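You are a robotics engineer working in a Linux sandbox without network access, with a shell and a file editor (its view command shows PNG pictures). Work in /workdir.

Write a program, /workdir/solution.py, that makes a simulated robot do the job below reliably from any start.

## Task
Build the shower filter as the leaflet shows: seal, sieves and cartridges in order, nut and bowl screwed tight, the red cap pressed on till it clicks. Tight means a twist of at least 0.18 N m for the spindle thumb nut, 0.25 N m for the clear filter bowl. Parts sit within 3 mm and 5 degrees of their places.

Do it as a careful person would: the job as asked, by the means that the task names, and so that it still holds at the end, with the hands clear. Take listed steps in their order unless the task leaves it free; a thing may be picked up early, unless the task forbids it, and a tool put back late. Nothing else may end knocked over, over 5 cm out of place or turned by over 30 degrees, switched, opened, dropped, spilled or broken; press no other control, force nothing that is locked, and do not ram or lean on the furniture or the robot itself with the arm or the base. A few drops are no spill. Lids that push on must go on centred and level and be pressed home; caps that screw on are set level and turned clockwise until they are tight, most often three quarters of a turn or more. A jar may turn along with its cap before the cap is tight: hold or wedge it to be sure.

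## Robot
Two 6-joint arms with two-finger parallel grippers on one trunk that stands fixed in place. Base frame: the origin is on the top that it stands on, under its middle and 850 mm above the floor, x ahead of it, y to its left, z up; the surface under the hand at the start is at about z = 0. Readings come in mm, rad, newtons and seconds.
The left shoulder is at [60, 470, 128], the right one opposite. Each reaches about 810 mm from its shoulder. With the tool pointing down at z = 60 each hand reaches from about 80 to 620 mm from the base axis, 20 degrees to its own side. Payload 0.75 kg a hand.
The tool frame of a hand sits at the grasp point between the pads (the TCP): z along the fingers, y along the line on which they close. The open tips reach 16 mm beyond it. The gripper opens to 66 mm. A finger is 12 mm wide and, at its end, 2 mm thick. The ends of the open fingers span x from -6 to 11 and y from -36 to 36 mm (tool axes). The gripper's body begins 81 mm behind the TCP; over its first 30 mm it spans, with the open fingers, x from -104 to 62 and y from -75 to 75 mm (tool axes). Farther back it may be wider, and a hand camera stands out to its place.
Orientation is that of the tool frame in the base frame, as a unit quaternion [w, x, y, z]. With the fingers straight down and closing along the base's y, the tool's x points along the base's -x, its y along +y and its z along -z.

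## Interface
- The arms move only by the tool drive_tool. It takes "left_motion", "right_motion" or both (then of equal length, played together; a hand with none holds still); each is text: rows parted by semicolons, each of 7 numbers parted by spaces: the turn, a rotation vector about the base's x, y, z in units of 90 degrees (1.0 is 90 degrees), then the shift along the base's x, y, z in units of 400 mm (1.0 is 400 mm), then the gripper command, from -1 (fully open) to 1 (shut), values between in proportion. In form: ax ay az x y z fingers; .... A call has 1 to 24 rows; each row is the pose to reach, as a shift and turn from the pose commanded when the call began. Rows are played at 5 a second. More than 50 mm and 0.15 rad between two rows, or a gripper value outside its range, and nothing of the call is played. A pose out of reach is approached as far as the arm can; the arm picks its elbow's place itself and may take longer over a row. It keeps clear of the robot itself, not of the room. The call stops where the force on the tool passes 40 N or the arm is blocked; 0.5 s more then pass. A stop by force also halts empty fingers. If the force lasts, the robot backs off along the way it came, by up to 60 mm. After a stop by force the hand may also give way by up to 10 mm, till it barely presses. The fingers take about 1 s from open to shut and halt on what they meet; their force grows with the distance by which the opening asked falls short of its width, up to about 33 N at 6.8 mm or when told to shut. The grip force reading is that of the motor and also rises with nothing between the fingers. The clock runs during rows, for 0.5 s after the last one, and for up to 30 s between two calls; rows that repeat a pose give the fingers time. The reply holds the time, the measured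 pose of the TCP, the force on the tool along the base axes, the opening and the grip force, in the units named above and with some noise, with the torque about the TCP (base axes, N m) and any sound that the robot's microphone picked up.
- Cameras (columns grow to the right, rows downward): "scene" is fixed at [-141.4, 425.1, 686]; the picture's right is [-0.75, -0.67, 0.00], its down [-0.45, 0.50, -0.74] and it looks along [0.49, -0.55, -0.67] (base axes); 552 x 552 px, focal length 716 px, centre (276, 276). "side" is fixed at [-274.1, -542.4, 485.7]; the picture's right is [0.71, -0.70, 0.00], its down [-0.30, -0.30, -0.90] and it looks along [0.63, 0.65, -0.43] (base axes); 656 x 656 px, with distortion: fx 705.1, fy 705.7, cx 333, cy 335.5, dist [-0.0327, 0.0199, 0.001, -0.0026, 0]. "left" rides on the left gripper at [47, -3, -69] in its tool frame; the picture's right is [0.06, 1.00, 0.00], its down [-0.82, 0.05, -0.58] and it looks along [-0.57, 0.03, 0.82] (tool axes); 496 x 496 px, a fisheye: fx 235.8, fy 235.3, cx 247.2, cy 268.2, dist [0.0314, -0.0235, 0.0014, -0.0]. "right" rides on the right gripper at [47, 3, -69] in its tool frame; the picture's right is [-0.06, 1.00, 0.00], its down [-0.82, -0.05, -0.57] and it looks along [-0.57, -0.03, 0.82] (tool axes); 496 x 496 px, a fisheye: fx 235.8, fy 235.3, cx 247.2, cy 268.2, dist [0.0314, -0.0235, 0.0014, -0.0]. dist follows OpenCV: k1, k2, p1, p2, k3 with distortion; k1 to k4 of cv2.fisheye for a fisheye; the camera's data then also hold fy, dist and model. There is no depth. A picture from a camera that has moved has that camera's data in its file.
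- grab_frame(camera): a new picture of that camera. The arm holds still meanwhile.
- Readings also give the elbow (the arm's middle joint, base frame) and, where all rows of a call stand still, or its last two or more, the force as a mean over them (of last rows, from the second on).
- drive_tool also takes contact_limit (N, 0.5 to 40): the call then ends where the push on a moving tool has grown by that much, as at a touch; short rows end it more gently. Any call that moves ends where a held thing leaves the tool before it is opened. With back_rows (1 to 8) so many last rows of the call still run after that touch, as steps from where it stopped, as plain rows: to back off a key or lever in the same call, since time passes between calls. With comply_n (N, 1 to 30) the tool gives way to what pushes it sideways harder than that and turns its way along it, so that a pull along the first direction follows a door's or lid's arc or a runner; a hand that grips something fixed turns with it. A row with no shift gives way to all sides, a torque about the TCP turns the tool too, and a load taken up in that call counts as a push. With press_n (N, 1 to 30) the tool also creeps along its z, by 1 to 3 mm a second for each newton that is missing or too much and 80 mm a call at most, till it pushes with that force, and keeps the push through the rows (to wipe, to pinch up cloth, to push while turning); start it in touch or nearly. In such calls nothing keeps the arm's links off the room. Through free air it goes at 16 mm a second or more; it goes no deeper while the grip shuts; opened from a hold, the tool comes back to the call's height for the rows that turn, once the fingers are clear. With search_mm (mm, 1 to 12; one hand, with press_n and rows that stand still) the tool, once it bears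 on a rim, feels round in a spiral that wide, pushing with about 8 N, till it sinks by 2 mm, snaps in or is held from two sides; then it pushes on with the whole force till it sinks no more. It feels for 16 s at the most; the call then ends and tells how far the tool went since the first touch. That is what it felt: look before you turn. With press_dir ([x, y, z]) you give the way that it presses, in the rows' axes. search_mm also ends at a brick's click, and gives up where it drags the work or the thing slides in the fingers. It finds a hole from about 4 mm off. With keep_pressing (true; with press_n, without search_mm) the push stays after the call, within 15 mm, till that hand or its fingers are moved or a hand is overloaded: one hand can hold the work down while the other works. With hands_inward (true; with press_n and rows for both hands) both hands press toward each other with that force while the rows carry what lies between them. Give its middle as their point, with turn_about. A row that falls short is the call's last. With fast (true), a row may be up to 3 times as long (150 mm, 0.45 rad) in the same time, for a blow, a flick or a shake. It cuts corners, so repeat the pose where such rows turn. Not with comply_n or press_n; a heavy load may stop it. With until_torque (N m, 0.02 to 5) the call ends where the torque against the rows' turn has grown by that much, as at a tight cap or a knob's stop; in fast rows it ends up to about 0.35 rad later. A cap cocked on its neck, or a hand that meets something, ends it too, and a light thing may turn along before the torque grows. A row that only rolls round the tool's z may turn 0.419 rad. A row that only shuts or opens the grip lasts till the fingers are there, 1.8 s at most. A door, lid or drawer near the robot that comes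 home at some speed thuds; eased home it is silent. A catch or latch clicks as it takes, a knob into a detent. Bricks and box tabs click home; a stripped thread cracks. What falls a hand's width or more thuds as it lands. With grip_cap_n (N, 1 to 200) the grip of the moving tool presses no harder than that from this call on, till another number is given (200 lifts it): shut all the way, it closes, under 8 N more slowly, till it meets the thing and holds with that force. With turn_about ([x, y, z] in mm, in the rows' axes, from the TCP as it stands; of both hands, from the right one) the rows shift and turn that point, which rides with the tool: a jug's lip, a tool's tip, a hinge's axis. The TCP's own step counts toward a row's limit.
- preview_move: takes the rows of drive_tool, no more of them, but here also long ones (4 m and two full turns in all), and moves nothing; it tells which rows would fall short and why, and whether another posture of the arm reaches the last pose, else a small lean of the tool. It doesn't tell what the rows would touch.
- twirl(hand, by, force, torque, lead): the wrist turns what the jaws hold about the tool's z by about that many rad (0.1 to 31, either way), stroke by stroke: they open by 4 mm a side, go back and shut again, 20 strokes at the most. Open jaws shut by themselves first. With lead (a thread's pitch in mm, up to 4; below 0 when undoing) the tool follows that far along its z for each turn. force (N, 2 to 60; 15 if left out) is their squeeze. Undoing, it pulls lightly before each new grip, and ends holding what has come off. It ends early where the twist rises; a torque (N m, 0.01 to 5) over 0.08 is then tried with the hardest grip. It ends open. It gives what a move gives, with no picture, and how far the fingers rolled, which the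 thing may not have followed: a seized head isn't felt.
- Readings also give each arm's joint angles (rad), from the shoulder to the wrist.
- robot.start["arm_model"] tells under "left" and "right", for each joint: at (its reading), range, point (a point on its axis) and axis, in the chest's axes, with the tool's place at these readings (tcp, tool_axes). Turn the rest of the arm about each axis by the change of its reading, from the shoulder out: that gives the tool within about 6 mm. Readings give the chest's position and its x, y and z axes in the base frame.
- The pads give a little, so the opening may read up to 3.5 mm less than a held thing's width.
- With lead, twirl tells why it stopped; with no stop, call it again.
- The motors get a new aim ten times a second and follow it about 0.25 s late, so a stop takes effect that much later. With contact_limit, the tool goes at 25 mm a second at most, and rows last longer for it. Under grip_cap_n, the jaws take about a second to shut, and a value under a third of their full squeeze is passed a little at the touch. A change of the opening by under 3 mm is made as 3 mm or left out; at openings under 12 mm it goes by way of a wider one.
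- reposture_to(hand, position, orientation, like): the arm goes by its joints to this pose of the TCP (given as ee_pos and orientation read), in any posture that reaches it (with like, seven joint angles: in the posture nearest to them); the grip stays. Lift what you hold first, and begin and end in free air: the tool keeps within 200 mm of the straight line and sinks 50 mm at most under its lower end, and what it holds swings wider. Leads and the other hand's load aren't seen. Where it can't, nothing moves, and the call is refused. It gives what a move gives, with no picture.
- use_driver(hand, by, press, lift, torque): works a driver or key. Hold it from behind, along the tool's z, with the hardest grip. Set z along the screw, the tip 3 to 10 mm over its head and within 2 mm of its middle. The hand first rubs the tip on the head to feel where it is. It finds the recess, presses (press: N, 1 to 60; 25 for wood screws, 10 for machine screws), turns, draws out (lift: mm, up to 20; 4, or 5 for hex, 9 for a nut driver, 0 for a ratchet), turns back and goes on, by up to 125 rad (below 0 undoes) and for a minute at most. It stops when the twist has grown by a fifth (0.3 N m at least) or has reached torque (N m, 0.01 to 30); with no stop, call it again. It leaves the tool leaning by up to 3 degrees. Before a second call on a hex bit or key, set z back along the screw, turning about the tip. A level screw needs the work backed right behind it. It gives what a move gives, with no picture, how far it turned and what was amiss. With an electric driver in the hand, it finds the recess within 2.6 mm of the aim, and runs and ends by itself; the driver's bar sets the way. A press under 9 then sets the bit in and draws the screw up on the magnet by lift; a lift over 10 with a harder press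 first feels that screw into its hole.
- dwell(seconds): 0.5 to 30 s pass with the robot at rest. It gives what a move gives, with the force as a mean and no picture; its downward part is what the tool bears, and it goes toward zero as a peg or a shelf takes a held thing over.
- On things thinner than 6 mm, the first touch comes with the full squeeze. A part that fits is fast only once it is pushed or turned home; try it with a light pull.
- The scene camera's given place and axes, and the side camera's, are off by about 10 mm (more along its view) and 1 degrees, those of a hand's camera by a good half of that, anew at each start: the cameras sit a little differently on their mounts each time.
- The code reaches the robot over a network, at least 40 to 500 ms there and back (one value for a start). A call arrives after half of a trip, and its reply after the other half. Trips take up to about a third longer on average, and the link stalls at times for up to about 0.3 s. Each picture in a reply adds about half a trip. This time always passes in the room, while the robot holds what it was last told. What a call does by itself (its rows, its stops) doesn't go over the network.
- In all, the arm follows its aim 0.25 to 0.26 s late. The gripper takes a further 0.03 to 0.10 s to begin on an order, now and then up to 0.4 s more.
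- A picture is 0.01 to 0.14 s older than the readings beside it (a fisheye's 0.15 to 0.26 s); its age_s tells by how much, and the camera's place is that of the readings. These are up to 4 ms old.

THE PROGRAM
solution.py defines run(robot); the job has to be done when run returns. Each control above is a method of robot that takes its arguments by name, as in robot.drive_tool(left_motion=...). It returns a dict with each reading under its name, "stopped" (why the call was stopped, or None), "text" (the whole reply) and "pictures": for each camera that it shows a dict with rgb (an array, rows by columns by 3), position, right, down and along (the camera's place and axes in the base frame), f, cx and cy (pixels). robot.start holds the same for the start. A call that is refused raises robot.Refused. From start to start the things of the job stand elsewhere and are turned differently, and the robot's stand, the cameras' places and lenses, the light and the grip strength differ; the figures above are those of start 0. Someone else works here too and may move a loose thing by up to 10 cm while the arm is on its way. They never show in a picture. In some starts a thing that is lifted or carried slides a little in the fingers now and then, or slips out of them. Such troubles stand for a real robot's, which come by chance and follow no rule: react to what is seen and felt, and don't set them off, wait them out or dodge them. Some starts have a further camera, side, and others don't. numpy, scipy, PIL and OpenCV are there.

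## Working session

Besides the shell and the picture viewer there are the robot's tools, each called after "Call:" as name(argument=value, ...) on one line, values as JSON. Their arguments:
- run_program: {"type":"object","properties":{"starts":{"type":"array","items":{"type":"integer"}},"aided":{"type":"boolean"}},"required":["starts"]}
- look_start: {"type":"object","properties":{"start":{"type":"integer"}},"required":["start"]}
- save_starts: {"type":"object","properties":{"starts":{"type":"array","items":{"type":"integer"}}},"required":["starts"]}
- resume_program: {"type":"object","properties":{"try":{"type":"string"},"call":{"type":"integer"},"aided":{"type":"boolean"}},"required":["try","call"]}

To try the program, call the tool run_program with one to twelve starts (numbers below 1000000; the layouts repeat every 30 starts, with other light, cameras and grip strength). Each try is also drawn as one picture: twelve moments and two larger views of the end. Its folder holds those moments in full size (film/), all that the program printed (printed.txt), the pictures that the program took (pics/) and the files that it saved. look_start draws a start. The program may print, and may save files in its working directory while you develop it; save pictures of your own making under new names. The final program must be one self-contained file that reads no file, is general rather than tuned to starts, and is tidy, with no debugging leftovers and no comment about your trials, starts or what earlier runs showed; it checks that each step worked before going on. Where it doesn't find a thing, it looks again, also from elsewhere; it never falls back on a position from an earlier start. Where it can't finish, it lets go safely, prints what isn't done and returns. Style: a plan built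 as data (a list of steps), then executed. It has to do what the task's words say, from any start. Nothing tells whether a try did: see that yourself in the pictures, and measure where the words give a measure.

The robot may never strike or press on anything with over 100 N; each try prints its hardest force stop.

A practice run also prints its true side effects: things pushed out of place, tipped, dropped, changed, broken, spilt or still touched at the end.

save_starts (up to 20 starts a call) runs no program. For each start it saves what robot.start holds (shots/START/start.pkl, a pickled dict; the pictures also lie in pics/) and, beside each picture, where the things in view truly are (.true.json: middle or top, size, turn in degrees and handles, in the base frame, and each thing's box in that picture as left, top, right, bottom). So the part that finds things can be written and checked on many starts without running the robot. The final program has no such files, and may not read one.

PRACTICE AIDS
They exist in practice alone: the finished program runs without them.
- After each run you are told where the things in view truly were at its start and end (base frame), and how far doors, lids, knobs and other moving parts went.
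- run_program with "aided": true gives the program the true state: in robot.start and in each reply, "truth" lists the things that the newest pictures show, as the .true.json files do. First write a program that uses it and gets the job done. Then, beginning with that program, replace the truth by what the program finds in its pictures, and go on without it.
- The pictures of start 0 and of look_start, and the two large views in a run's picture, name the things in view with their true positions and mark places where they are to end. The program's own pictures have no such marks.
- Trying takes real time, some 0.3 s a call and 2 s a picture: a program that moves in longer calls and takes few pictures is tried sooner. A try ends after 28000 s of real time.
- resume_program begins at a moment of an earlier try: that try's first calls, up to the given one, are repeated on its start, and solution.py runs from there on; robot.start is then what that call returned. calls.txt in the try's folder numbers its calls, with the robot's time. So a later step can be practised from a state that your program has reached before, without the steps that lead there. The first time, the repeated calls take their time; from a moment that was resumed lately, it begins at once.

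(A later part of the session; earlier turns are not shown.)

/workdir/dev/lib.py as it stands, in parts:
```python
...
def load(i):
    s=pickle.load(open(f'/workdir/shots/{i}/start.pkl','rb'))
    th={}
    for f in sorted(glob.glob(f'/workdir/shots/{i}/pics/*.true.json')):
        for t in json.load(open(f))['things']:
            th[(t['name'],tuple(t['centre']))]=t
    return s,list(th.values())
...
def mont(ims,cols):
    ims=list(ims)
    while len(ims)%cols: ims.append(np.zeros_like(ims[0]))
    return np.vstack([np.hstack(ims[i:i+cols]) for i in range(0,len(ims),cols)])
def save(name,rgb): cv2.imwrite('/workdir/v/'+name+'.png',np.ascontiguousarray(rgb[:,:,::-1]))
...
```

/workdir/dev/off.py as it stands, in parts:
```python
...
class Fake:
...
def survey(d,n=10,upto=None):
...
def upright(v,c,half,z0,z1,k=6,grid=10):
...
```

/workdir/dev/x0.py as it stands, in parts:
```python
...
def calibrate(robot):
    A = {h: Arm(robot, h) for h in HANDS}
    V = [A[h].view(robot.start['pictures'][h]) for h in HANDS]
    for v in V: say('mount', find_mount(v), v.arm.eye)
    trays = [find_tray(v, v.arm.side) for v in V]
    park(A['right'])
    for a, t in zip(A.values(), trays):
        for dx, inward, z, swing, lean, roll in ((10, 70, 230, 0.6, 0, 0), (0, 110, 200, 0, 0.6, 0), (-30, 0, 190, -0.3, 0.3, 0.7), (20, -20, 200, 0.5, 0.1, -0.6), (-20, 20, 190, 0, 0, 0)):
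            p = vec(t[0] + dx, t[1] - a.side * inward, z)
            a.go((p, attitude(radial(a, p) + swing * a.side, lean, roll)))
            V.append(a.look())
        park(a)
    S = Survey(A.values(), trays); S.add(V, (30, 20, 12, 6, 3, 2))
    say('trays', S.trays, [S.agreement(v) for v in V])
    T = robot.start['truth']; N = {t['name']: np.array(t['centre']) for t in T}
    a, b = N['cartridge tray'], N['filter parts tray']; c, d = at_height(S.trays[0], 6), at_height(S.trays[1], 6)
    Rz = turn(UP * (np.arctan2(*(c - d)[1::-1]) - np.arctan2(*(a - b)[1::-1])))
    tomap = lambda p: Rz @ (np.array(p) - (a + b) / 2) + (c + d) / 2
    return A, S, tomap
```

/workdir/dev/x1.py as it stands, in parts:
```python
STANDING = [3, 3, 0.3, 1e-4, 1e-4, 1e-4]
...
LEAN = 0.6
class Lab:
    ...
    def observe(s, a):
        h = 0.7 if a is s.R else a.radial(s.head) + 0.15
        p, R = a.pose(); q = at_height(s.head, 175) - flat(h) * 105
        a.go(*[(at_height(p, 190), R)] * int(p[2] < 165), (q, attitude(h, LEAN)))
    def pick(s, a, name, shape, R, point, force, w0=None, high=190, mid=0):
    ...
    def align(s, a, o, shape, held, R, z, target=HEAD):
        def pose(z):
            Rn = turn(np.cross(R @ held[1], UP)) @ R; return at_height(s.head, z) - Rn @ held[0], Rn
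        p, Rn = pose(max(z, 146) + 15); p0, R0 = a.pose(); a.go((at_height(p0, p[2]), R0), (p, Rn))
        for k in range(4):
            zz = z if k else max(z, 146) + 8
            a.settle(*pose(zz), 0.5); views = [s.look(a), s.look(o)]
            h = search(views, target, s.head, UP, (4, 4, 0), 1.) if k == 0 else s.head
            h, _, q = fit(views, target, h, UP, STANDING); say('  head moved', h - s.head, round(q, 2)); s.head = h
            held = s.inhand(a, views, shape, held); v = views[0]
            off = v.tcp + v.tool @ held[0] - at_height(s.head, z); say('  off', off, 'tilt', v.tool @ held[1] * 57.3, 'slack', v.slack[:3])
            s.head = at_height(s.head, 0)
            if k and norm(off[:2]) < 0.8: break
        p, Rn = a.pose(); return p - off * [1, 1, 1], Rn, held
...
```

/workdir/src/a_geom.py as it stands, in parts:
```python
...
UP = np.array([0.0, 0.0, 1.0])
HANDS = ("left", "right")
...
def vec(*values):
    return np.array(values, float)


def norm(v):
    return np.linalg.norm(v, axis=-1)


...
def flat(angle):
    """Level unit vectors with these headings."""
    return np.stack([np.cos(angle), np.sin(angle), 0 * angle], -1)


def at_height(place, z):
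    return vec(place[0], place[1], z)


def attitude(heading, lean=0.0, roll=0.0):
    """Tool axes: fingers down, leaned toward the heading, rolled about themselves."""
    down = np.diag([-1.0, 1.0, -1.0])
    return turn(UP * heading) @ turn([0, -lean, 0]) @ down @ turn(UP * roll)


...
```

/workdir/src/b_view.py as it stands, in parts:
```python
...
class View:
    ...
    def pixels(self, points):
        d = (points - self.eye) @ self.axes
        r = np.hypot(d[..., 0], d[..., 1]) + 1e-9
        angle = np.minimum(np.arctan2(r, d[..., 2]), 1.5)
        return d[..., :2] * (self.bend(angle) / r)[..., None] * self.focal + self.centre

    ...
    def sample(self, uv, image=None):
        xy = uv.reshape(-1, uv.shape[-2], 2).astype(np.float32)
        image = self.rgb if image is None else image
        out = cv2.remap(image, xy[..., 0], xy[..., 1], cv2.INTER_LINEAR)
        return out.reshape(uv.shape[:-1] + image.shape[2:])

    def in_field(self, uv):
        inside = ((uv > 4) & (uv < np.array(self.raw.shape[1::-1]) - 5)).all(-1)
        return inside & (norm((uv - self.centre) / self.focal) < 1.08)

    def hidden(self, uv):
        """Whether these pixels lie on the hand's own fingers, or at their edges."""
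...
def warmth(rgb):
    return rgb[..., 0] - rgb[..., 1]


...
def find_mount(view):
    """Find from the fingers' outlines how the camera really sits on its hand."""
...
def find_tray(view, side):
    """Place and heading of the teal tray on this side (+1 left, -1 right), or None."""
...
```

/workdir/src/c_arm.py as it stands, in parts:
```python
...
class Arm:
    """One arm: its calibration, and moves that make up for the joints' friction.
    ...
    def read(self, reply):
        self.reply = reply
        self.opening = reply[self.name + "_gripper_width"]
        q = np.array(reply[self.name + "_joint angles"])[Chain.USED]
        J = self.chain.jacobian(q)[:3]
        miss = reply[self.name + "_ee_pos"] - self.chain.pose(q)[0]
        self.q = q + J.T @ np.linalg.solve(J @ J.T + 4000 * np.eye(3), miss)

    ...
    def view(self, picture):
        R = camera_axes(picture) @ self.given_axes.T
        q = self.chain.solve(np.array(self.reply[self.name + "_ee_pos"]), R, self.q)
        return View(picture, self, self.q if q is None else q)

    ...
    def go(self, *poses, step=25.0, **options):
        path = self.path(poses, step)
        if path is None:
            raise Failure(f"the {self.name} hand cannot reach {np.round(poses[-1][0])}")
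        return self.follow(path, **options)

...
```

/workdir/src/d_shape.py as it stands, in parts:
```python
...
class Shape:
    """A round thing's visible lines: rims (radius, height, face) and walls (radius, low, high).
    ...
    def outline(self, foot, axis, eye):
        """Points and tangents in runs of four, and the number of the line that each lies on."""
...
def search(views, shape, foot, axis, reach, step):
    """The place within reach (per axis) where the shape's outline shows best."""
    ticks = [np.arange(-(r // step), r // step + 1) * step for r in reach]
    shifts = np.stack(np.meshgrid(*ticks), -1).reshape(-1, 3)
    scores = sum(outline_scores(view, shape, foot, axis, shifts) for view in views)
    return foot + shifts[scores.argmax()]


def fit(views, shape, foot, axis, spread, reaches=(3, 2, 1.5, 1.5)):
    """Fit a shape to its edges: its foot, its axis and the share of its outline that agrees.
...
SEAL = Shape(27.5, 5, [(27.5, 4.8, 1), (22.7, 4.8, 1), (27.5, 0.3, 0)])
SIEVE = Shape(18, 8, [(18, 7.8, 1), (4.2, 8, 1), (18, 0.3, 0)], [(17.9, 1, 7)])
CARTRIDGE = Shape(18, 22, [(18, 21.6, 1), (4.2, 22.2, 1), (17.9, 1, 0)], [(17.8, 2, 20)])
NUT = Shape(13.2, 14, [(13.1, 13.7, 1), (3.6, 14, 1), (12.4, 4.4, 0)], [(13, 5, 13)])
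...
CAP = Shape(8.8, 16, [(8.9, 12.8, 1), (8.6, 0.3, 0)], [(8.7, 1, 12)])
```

View /workdir/v/a.png

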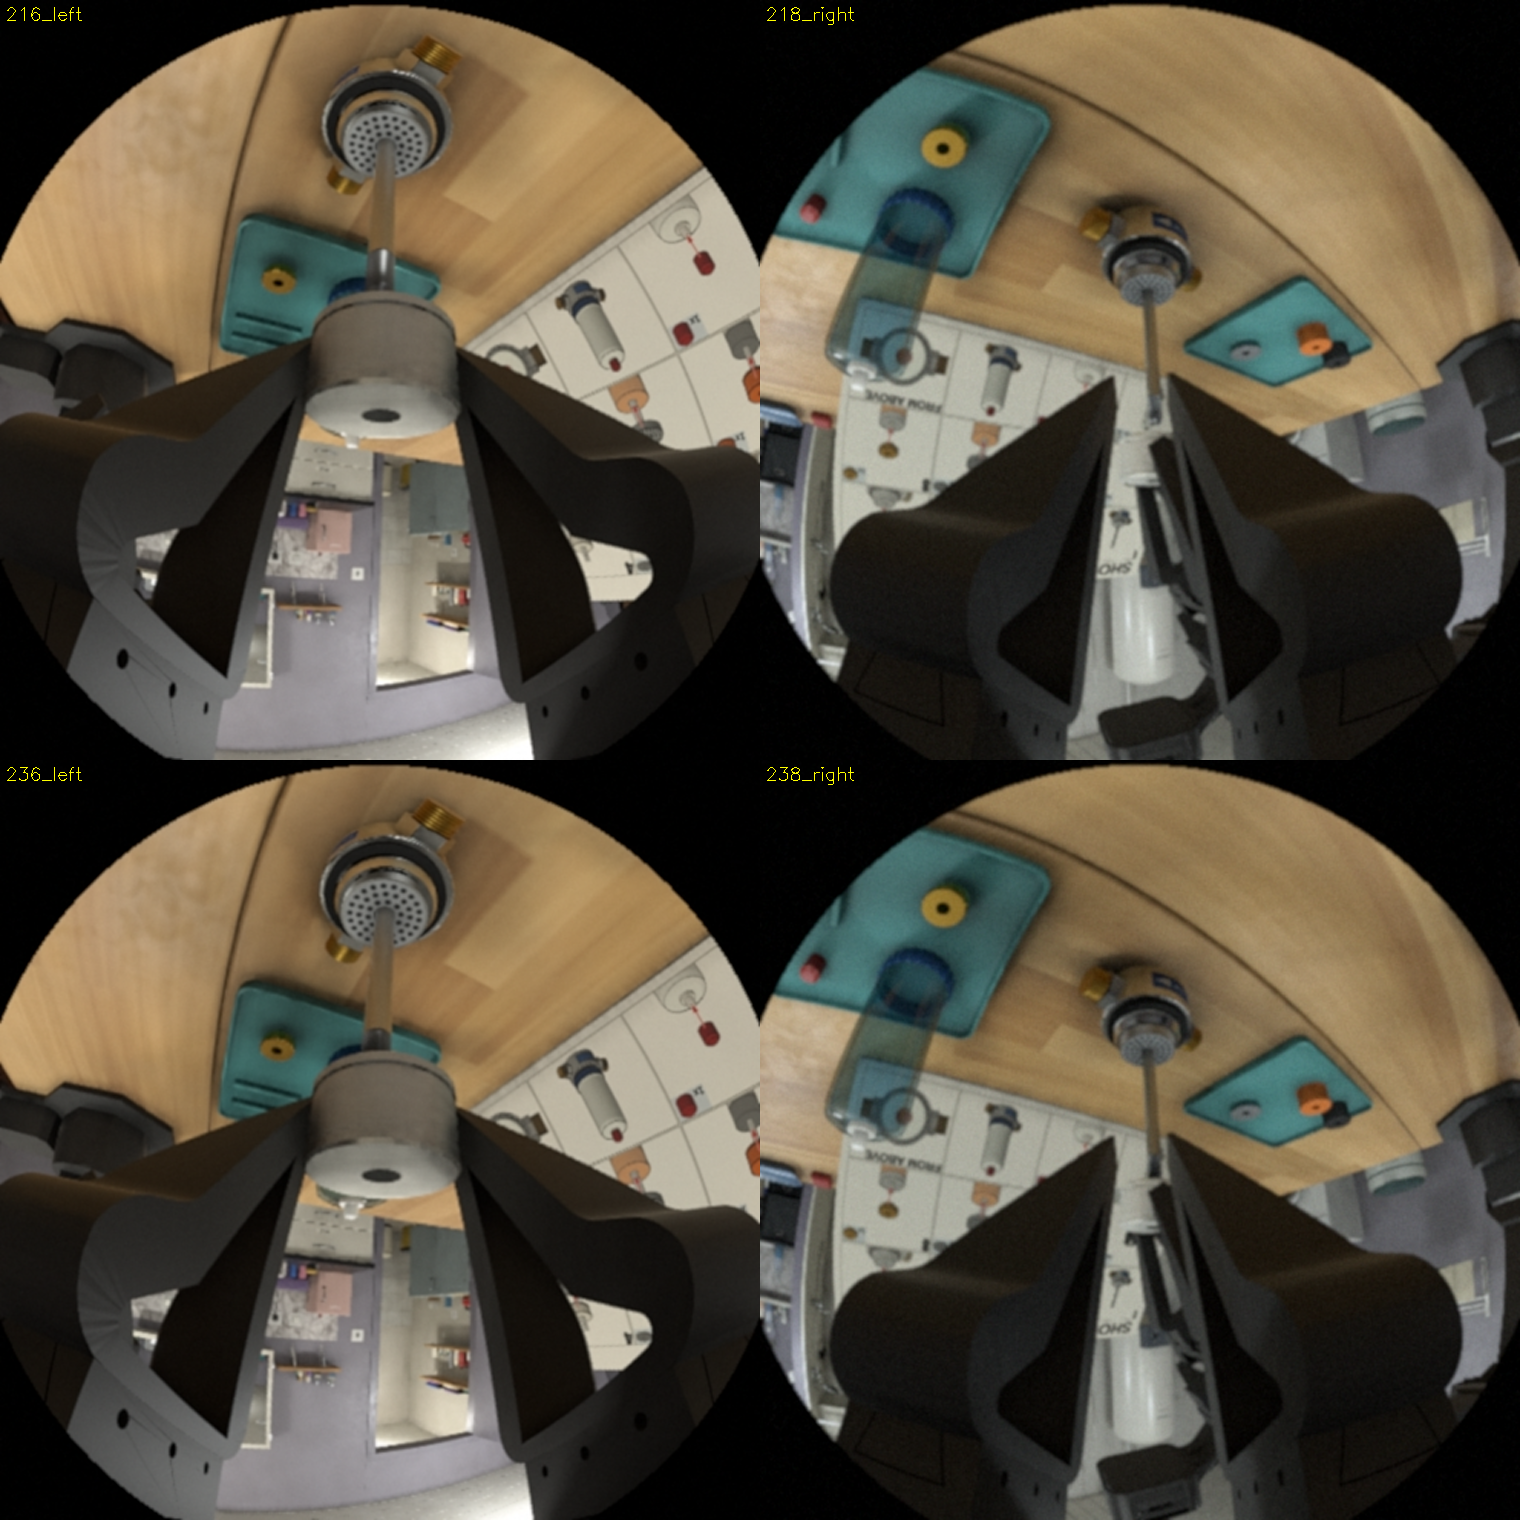

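```bash
cd /workdir && python3 - <<'E'
s=open('dev/x0.py').read()
s=s.replace("    tomap = lambda p: Rz @ (np.array(p) - (a + b) / 2) + (c + d) / 2\n","    tomap = ToMap(); tomap.R, tomap.a, tomap.b = Rz, (a + b) / 2, (c + d) / 2\n")
s+='''
class ToMap:
    def __call__(s, p): return s.R @ (np.array(p) - s.a) + s.b
'''
open('dev/x0.py','w').write(s)
s=open('dev/x1.py').read()
s=s.replace("        a.go(*[(at_height(p, 190), R)] * int(p[2] < 165), (q, attitude(h, LEAN)))","        a.fingers = -1.0; a.go(*[(at_height(p, 190), R)] * int(p[2] < 165), (q, attitude(h, LEAN)))")
s=s.replace("            h = search(views, target, s.head, UP, (4, 4, 0), 1.) if k == 0 else s.head\n            h, _, q = fit(views, target, h, UP, STANDING);","            h = at_height(s.tomap(s.truth['filter head']['centre']), 0)\n            h, _, q = fit(views, Shape(4, 142, [], [(3.8, 100, 140)]), h, UP, [1, 1, .01, 1e-4, 1e-4, 1e-4], (2, 1.5, 1.5));")
open('dev/x1.py','w').write(s)
E
./mk dev/x0.py dev/x1.py dev/e11.py
```

```text
(no output)
```

Call:
run_program(starts=[3], aided=true)

```text
start 3: the program ran to its end; ended at 804 s after 397 calls; force stops 0; side effects: none; picture: runs/017_start3/film.png
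truly, at the start (base frame, mm): filter head middle [279.0, -63.0, 71.0], turned -94.0 degrees; seal ring middle [266.0, -301.0, 14.0], turned -90.0 degrees; sieve disc middle [337.0, 190.0, 8.0], turned -90.0 degrees; sieve disc middle [337.0, 130.0, 8.0], turned -90.0 degrees; white floss cartridge middle [265.0, 99.0, 15.0], turned -90.0 degrees; black carbon cartridge middle [265.0, 221.0, 15.0], turned -90.0 degrees; orange bead cartridge middle [265.0, 160.0, 15.0], turned -90.0 degrees; spindle thumb nut middle [261.0, -211.0, 11.0], turned -90.0 degrees; clear filter bowl middle [333.0, -216.0, 69.0], turned -90.0 degrees; red vent cap middle [341.0, -301.0, 12.0], turned -90.0 degrees; cartridge tray middle [300.0, 160.0, 6.0], turned -90.0 degrees; shower filter leaflet middle [550.0, -50.0, 133.0], turned -90.0 degrees; filter parts tray middle [301.0, -256.0, 6.0], turned -90.0 degrees
truly, at the end (base frame, mm): filter head middle [277.0, -60.0, 71.0], turned -94.0 degrees; seal ring middle [278.0, -60.0, 33.0], turned -68.0 degrees; sieve disc middle [277.0, -60.0, 48.0], turned -113.0 degrees; sieve disc middle [277.0, -59.0, 100.0], turned -108.0 degrees; white floss cartridge middle [204.0, 34.0, 11.0], turned 140.0 degrees; black carbon cartridge middle [277.0, -60.0, 63.0], turned -109.0 degrees; orange bead cartridge middle [277.0, -60.0, 85.0], turned -82.0 degrees; spindle thumb nut middle [277.0, -60.0, 140.0], turned -77.0 degrees; clear filter bowl middle [333.0, -216.0, 69.0], turned -90.0 degrees; red vent cap middle [341.0, -301.0, 12.0], turned -90.0 degrees; cartridge tray middle [293.0, 156.0, 6.0], turned -91.0 degrees; filter parts tray middle [301.0, -256.0, 6.0], turned -90.0 degrees; shower filter leaflet middle [550.0, -50.0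, 133.0], turned -90.0 degrees
```

```bash
cd /workdir && grep -E "truth (fil|spin)|z=130|CHECK" runs/017_start3/out.txt | cut -c1-150 | tail -32; tail -12 runs/017_start3/out.txt | cut -c1-150
```

```text
   truth filter head [279.0, -63.0, 71.0] [100.0, 62.0, 142.0] [0.0, 142.0] yaw -94.0 tilt 0
   truth filter head [279.0, -63.0, 71.0] [100.0, 62.0, 142.0] [0.0, 142.0] yaw -94.0 tilt 0
   truth filter head [278.0, -61.0, 71.0] [100.0, 62.0, 142.0] [0.0, 142.0] yaw -94.0 tilt 0
   truth filter head [278.0, -61.0, 71.0] [100.0, 62.0, 142.0] [0.0, 142.0] yaw -94.0 tilt 0
  133 z=130 [-0.5  0.  -0.7] F [ 0.5 -1.2  2.3] M [13.  6. -1.] w 35.3 11.5 None []
   truth filter head [278.0, -60.0, 71.0] [100.0, 62.0, 142.0] [0.0, 142.0] yaw -94.0 tilt 0
  177 z=130 [-0.2 -2.  11.1] F [ 0.1 -1.5 12.4] M [ 2.  2. -4.] w 32.8 10.7 None []
   truth filter head [278.0, -60.0, 71.0] [100.0, 62.0, 142.0] [0.0, 142.0] yaw -94.0 tilt 0
  233 z=130 [-0.5  0.3  0.7] F [-0.6 -0.2  2.2] M [5. 2. 0.] w 35.3 10.1 None []
   truth filter head [278.0, -60.0, 71.0] [100.0, 62.0, 142.0] [0.0, 142.0] yaw -94.0 tilt 0
  295 z=130 [ 0.2 -0.1  0.7] F [0.2 0.  2.2] M [17.  5. -1.] w 34.6 10.4 None []
   truth filter head [278.0, -60.0, 71.0] [100.0, 62.0, 142.0] [0.0, 142.0] yaw -94.0 tilt 0
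  335 z=130 [0.3 0.2 0.8] F [-0.2 -0.9  1.8] M [13.  7.  0.] w 35.3 10.4 None []
   truth filter head [278.0, -59.0, 71.0] [100.0, 62.0, 142.0] [0.0, 142.0] yaw -94.0 tilt 0
   truth spindle thumb nut [261.0, -210.0, 70.0] [27.0, 27.0, 14.0] [63.0, 78.0] yaw -91.0 tilt 1
   truth filter head [278.0, -60.0, 71.0] [100.0, 62.0, 142.0] [0.0, 142.0] yaw -94.0 tilt 0
   truth spindle thumb nut [277.0, -60.0, 145.0] [27.0, 27.0, 14.0] [138.0, 153.0] yaw -68.0 tilt 1
   truth filter head [277.0, -60.0, 71.0] [100.0, 62.0, 142.0] [0.0, 142.0] yaw -94.0 tilt 0
   truth spindle thumb nut [277.0, -60.0, 146.0] [27.0, 27.0, 14.0] [138.0, 153.0] yaw -68.0 tilt 2
   truth filter head [277.0, -60.0, 71.0] [100.0, 62.0, 142.0] [0.0, 142.0] yaw -94.0 tilt 0
   truth spindle thumb nut [277.0, -60.0, 140.0] [27.0, 27.0, 14.0] [133.0, 147.0] yaw -73.0 tilt 0
   truth filter head [277.0, -60.0, 71.0] [100.0, 62.0, 142.0] [0.0, 142.0] yaw -94.0 tilt 0
   truth spindle thumb nut [277.0, -60.0, 140.0] [27.0, 27.0, 14.0] [133.0, 147.0] yaw -75.0 tilt 0
  388 z=130 [0.5 0.8 4.8] F [ 0.1 -0.5  8.4] M [-17.   6.   0.] w 24.8 10.2 None []
   truth filter head [277.0, -59.0, 71.0] [100.0, 62.0, 142.0] [0.0, 142.0] yaw -94.0 tilt 0
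   truth spindle thumb nut [277.0, -59.0, 140.0] [27.0, 27.0, 14.0] [133.0, 147.0] yaw -76.0 tilt 0
   truth filter head [277.0, -60.0, 71.0] [100.0, 62.0, 142.0] [0.0, 142.0] yaw -94.0 tilt 0
   truth spindle thumb nut [277.0, -60.0, 140.0] [27.0, 27.0, 14.0] [133.0, 147.0] yaw -77.0 tilt 0
CHECKPOINT nut 397
   truth filter head [277.0, -60.0, 71.0] [100.0, 62.0, 142.0] [0.0, 142.0] yaw -94.0 tilt 0
   truth spindle thumb nut [277.0, -60.0, 140.0] [27.0, 27.0, 14.0] [133.0, 147.0] yaw -73.0 tilt 0
  385 z=133 [0.3 0.4 2.1] F [ 0.1 -1.5  7.1] M [-17.   3.  -8.] w 24.8 10.2 None []
   truth filter head [277.0, -60.0, 71.0] [100.0, 62.0, 142.0] [0.0, 142.0] yaw -94.0 tilt 0
   truth spindle thumb nut [277.0, -60.0, 140.0] [27.0, 27.0, 14.0] [133.0, 147.0] yaw -75.0 tilt 0
  388 z=130 [0.5 0.8 4.8] F [ 0.1 -0.5  8.4] M [-17.   6.   0.] w 24.8 10.2 None []
   truth filter head [277.0, -59.0, 71.0] [100.0, 62.0, 142.0] [0.0, 142.0] yaw -94.0 tilt 0
   truth spindle thumb nut [277.0, -59.0, 140.0] [27.0, 27.0, 14.0] [133.0, 147.0] yaw -76.0 tilt 0
  392 open [281.1 -60.9 154.4] F [ 0.7  4.3 -0.2] M [ 2. -1.  1.] w 38.5 0.1 None []
   truth filter head [277.0, -60.0, 71.0] [100.0, 62.0, 142.0] [0.0, 142.0] yaw -94.0 tilt 0
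   truth spindle thumb nut [277.0, -60.0, 140.0] [27.0, 27.0, 14.0] [133.0, 147.0] yaw -77.0 tilt 0
CHECKPOINT nut 397
```

```bash
cd /workdir && sed -n '/found white/,/found black/p' runs/017_start3/out.txt | cut -c1-170; cat > /tmp/a.py <<'E'
exec(open('/workdir/dev/off.py').read())
st,A,V,L,S,tomap=survey('runs/017_start3',upto=24)
ims=[]
for v in V:
    if 165<v.call<177:
        T={t['name']:t for t in v.truth}
        print(v.call,v.arm.name,[ (n,T[n]['centre'],T[n]['foot_top_z'],T[n]['tilt']) for n in T if 'white' in n or 'head' in n], v.tcp)
        h=at_height(tomap(T['filter head']['centre']),0)
        ims.append(upright(v,h,30,100,190,7)[0])
save('a',mont(ims[-4:],4))
E
python3 /tmp/a.py
```

```text
found white floss cartridge [-0.4 -0.4  0.1] 0.7586206896551724
  149 pre [-0.4  0.5  8.8] F [-0.2 -1.6  1.9] M [12. 11. -3.] w 48.2 0.1 None []
  150 down [ 0.7  1.1 -0.3] F [-0.2  1.5  3.6] M [12.  8.  3.] w 48.2 0.1 None []
  152 shut [ 2.7  2.8 -0.5] F [ 1.2 -1.2  0.7] M [-2. -8. -1.] w 33.5 10.3 None []
  154 lifted [ 1.8 -1.6 59.1] F [ 0.7 -0.5 -3.7] M [-11. -11.  -1.] w 33.5 9.6 None []
   truth white floss cartridge [267.0, 97.0, 76.0] [36.0, 36.0, 22.0] [64.0, 87.0] yaw -87.0 tilt 1
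  in hand [ 6.8  0.  18.6] change [-0.8  0.   0.6] [ 0.3 -0.2 -0.2] 0.68
  head moved [-0.6  0.9 -0. ] 0.72
  in hand [ 6.8  0.2 18.8] change [-0.   0.2  0.3] [-0.2 -0.6  0.1] 0.46
  off [ 0.5 -0.3  7.5] tilt [-0.4 -0.3 57.3] slack [0. 0. 0.]
  head moved [-0. -0. -0.] 0.6
  in hand [ 6.7  0.1 18.7] change [-0.  -0.1 -0.1] [ 0.2  0.3 -0.1] 0.52
  off [-0.4 -0.1  1. ] tilt [ 0.4  0.3 57.3] slack [0. 0. 0.]
  176 z=139 [-0.2 -2.   2.9] F [-0.7 -1.  11.1] M [12.  4. -2.] w 32.8 10.3 None []
  177 z=130 [-0.2 -2.  11.1] F [ 0.1 -1.5 12.4] M [ 2.  2. -4.] w 32.8 10.7 None []
  178 z=112 [-1.5  2.5 -4.8] F [-0.6  0.9  0.4] M [-14. -10.  -2.] w 28.4 10.4 stopped in row 7 (left hand): the held thing left the tool; the commanded pose is now the m
  179 z=94 [ 0.8 -1.8  6.7] F [-1.7  1.4  7.8] M [10.  4. -2.] w 27.4 10.5 None []
  180 z=77 [-0.9  2.7 -7.9] F [0.3 1.3 0.9] M [3. 2. 0.] w 25.9 10.3 None []
  181 z=59 [-0.1 -0.8 -0.2] F [-0.2  1.1  2.6] M [10.  2. -3.] w 25.9 10.3 None []
  182 z=54 [ 0.4  0.  -0.4] F [0.5 0.4 4. ] M [16.  6.  4.] w 25.9 10.1 None []
  184 open [280.1 -55.8  72.6] F [ 0.7 -2.   0.1] M [-8. -6. -1.] w 47.9 0.0 None []
   truth filter head [278.0, -60.0, 71.0] [100.0, 62.0, 142.0] [0.0, 142.0] yaw -94.0 tilt 0
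   truth white floss cartridge [204.0, 34.0, 11.0] [36.0, 36.0, 22.0] [0.0, 22.0] yaw 140.0 tilt 0
found black carbon cartridge [-2.2 -1.1 -0.6] 0.9224137931034483
166 right [('filter head', [278.0, -60.0, 71.0], [0.0, 142.0], 0), ('white floss cartridge', [277.0, -58.0, 164.0], [152.0, 175.0], 0)] [ 202.64 -134.86  178.11]
173 left [('filter head', [278.0, -60.0, 71.0], [0.0, 142.0], 0), ('white floss cartridge', [276.0, -58.0, 158.0], [146.0, 169.0], 1)] [280.34 -55.47 167.19]
175 right [('filter head', [278.0, -60.0, 71.0], [0.0, 142.0], 0), ('white floss cartridge', [276.0, -58.0, 157.0], [145.0, 168.0], 1)] [ 202.64 -134.86  178.21]
```

View /workdir/v/a.png

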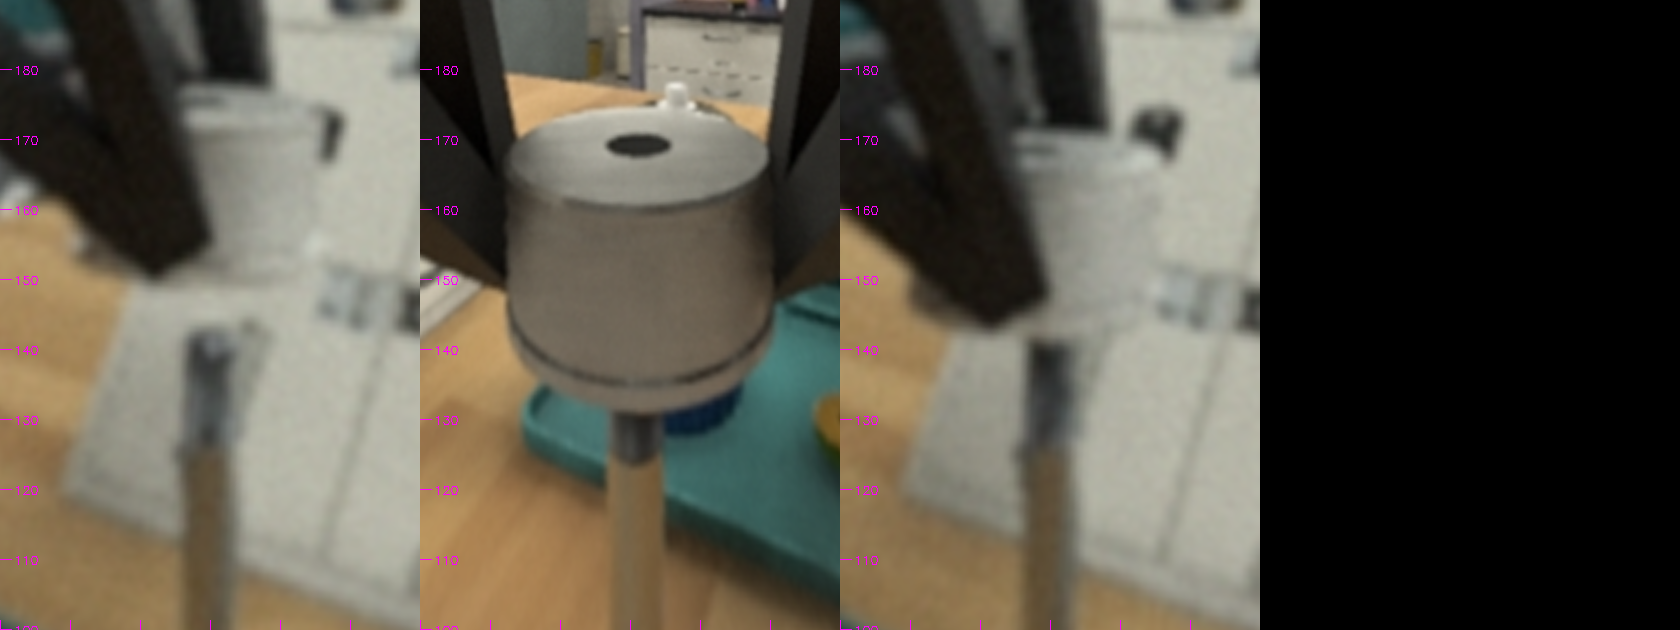

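```bash
cd /workdir && cat > /tmp/a.py <<'E'
exec(open('/workdir/dev/off.py').read())
st,A,V,L,S,tomap=survey('runs/017_start3',upto=24)
ims=[]
TIP=vec(8.7,0,16)
for v in V:
    T={t['name']:t for t in v.truth}
    if v.arm.name!='left' or v.opening>40: continue
    for n,t in T.items():
        if 'cartridge' in n and 'tray' not in n and norm(tomap(t['centre'])-v.tcp)<25:
            c=tomap(t['centre']); c[2]=t['centre'][2]; foot=c-UP*11
            f,ax,q=fit([v],CARTRIDGE,foot,UP,[3,3,3,.08,.08,.08],(5,3,2,1.5,1.5))
            h=at_height(tomap(T['filter head']['centre']),0) if 'filter head' in T else None
            print(v.call,n[:6],'true in tool',(foot-v.tcp)@v.tool,'fit',(f-v.tcp)@v.tool,'diff world',f-foot,ax[:2]*57,round(q,2),t['tilt'])
            if v.call in (156,173) or len(ims)<6 and v.call%2:
                im,to=upright(v,f,26,int(f[2])-14,int(f[2])+34,9)
                P,_,ln=CARTRIDGE.outline(f,ax,v.eye)
                for p in to(P): cv2.circle(im,tuple(np.round(p).astype(int).tolist()),1,(0,255,0),-1)
                ims.append(im)
save('a',mont(ims[:6],3))
E
python3 /tmp/a.py
```

```text
156 white  true in tool [ 8.82  0.89 16.99] fit [ 9.73  0.31 14.95] diff world [-1.45  1.38  1.17] [1.21 0.99] 0.61 1
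164 white  true in tool [ 9.46  0.64 18.72] fit [ 8.78  0.04 16.54] diff world [-0.81  0.37  2.19] [-0.89  0.63] 0.91 0
173 white  true in tool [ 9.11  0.36 18.2 ] fit [ 8.86 -0.18 16.33] diff world [-0.8   0.58  1.7 ] [0.05 1.22] 0.9 1
204 black  true in tool [ 7.53  0.3  18.37] fit [ 8.1  -0.24 17.75] diff world [-0.94  0.28  0.19] [ 0.99 -0.34] 0.7 0
211 black  true in tool [ 8.06  0.66 19.79] fit [ 7.57 -0.12 18.59] diff world [-0.81 -0.07  1.28] [-0.01 -0.28] 0.87 1
220 black  true in tool [ 7.94  0.36 20.51] fit [ 7.52 -0.16 18.61] diff world [-0.73  0.46  1.82] [0.5  0.52] 0.81 1
229 black  true in tool [ 7.71  0.69 19.9 ] fit [ 7.55 -0.16 18.58] diff world [-1.01  0.22  1.2 ] [0.46 0.12] 0.84 1
256 orange true in tool [ 7.67  0.8  17.4 ] fit [ 8.49  0.25 16.13] diff world [-1.23  0.85  0.57] [ 0.31 -1.04] 0.68 1
264 orange true in tool [ 8.31  0.89 18.98] fit [ 8.26 -0.15 16.89] diff world [-1.39  0.7   1.74] [0.94 0.2 ] 0.67 2
273 orange true in tool [ 8.44  0.51 19.7 ] fit [ 8.45 -0.26 17.09] diff world [-1.31  1.12  2.1 ] [ 0.35 -0.74] 0.59 2
282 orange true in tool [ 8.53  1.58 19.22] fit [ 8.47 -0.   16.99] diff world [-1.91  0.58  1.87] [1.21 0.29] 0.61 3
291 orange true in tool [ 8.72  0.42 18.94] fit [ 8.4  -0.2  16.99] diff world [-0.89  0.61  1.76] [0.62 0.42] 0.64 3
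```

View /workdir/v/a.png

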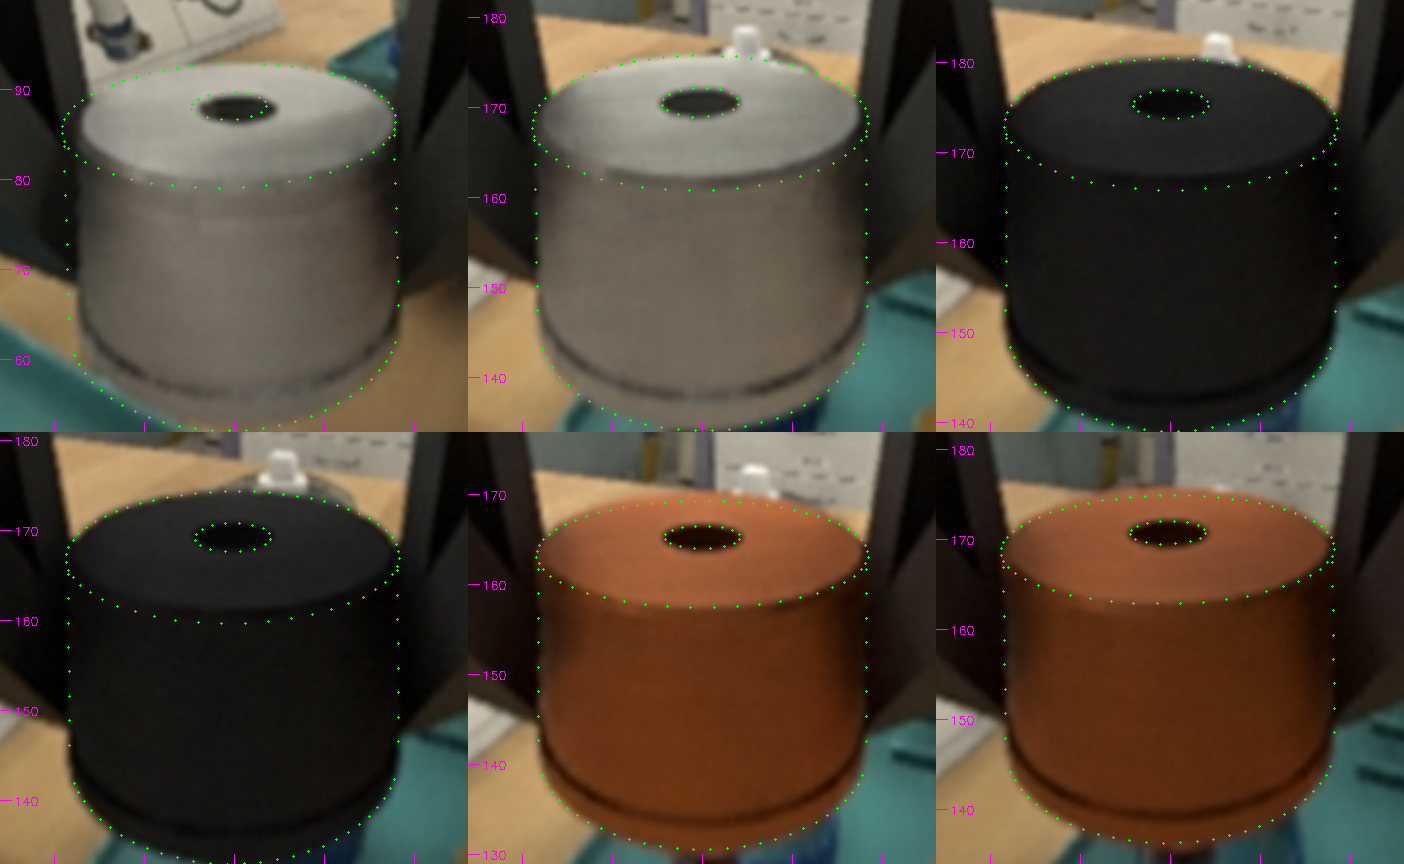

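```bash
cd /workdir && cat > /tmp/a.py <<'E'
exec(open('/workdir/dev/off.py').read())
import collections
C=collections.defaultdict(list); crops=collections.defaultdict(list)
for i in range(40):
    st,th=load(i)
    for hand in HANDS:
        a=Arm(Fake(st),hand); v=a.view(st['pictures'][hand]); find_mount(v)
        tr=find_tray(v,a.side); T=[t for t in th if t['name']==('cartridge tray' if hand=='left' else 'filter parts tray')][0]
        off=at_height(tr,0)-at_height(T['centre'],0)
        g=np.stack(np.meshgrid(np.arange(100,400,5.),np.arange(-350,350,5.),[0.]),-1)[:,:,0]; uv=v.pixels(g); rgb=v.sample(uv)[v.in_field(uv)&~v.hidden(uv)]
        wood=np.median(rgb[warmth(rgb)>10],0); teal=np.median(rgb[warmth(rgb)<-20],0)
        C['wood'].append(np.r_[wood,wood]); C['teal'].append(np.r_[teal,wood])
        for t in th:
            n=t['name']
            for key,h,sh,r in (('white','left',CARTRIDGE,11),('black','left',CARTRIDGE,11),('orange','left',CARTRIDGE,11),('sieve','left',SIEVE,11),('nut','right',NUT,8),('cap','right',CAP,3),('seal','right',SEAL,25)):
                if key in n and h==hand:
                    f=at_height(t['centre'],t['foot_top_z'][0])+off
                    f=search([v],sh,f,UP,(9,9,0),1.); f,_,q=fit([v],sh,f,UP,[3,3,.3,1e-4,1e-4,1e-4])
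                    if q>.6:
                        P=f+UP*sh.height+flat(np.arange(24)*np.pi/12)*r; C[key].append(np.r_[np.median(v.sample(v.pixels(P)),0),wood])
for k,c in C.items():
    c=np.array(c); f=lambda x: np.c_[np.log(x[:,0]/x[:,1]),np.log(x[:,2]/x[:,1]),np.log(x.mean(1))]
    a=f(c[:,:3]+10); b=a-f(c[:,3:]+10)
    print(k,len(c),c[:,:3].mean(0).round(),'raw',a.mean(0),a.std(0),'rel',b.mean(0),b.std(0),'range',b.min(0),b.max(0))
E
time python3 /tmp/a.py
```

```text
wood 80 [192. 152. 103.] raw [ 0.22 -0.36  5.06] [0.03 0.03 0.11] rel [0. 0. 0.] [0. 0. 0.] range [0. 0. 0.] [0. 0. 0.]
teal 80 [ 91. 135. 127.] raw [-0.36 -0.05  4.84] [0.04 0.03 0.12] rel [-0.58  0.31 -0.22] [0.03 0.01 0.03] range [-0.64  0.27 -0.31] [-0.53  0.33 -0.14]
sieve 77 [158. 153. 147.] raw [ 0.03 -0.04  5.08] [0.03 0.03 0.13] rel [-0.2   0.33  0.04] [0.01 0.01 0.06] range [-0.22  0.29 -0.07] [-0.16  0.36  0.19]
white 37 [235. 230. 217.] raw [ 0.02 -0.06  5.47] [0.03 0.04 0.08] rel [-0.2   0.31  0.43] [0.02 0.03 0.05] range [-0.28  0.26  0.28] [-0.15  0.4   0.51]
black 38 [67. 64. 62.] raw [ 0.04 -0.03  4.3 ] [0.03 0.03 0.13] rel [-0.19  0.33 -0.74] [0.01 0.01 0.06] range [-0.21  0.31 -1.02] [-0.15  0.36 -0.63]
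orange 39 [231. 139.  74.] raw [ 0.49 -0.58  5.06] [0.07 0.07 0.11] rel [ 0.26 -0.22  0.02] [0.08 0.06 0.05] range [-0.02 -0.33 -0.2 ] [ 0.37 -0.06  0.08]
seal 33 [46. 53. 50.] raw [-0.12 -0.05  4.08] [0.06 0.04 0.14] rel [-0.33  0.3  -1.01] [0.05 0.02 0.07] range [-0.44  0.25 -1.21] [-0.25  0.33 -0.89]
nut 39 [206. 173.  92.] raw [ 0.18 -0.69  5.08] [0.1  0.27 0.27] rel [-0.03 -0.34 -0.01] [0.11 0.26 0.24] range [-0.23 -0.55 -0.42] [0.07 0.32 0.5 ]
cap 37 [142.  64.  61.] raw [ 0.69 -0.04  4.57] [0.29 0.06 0.2 ] rel [ 0.48  0.31 -0.52] [0.28 0.05 0.16] range [-0.13  0.23 -0.82] [ 0.75  0.41 -0.1 ]
real	0m12.816s
user	0m12.700s
sys	0m0.396s
```

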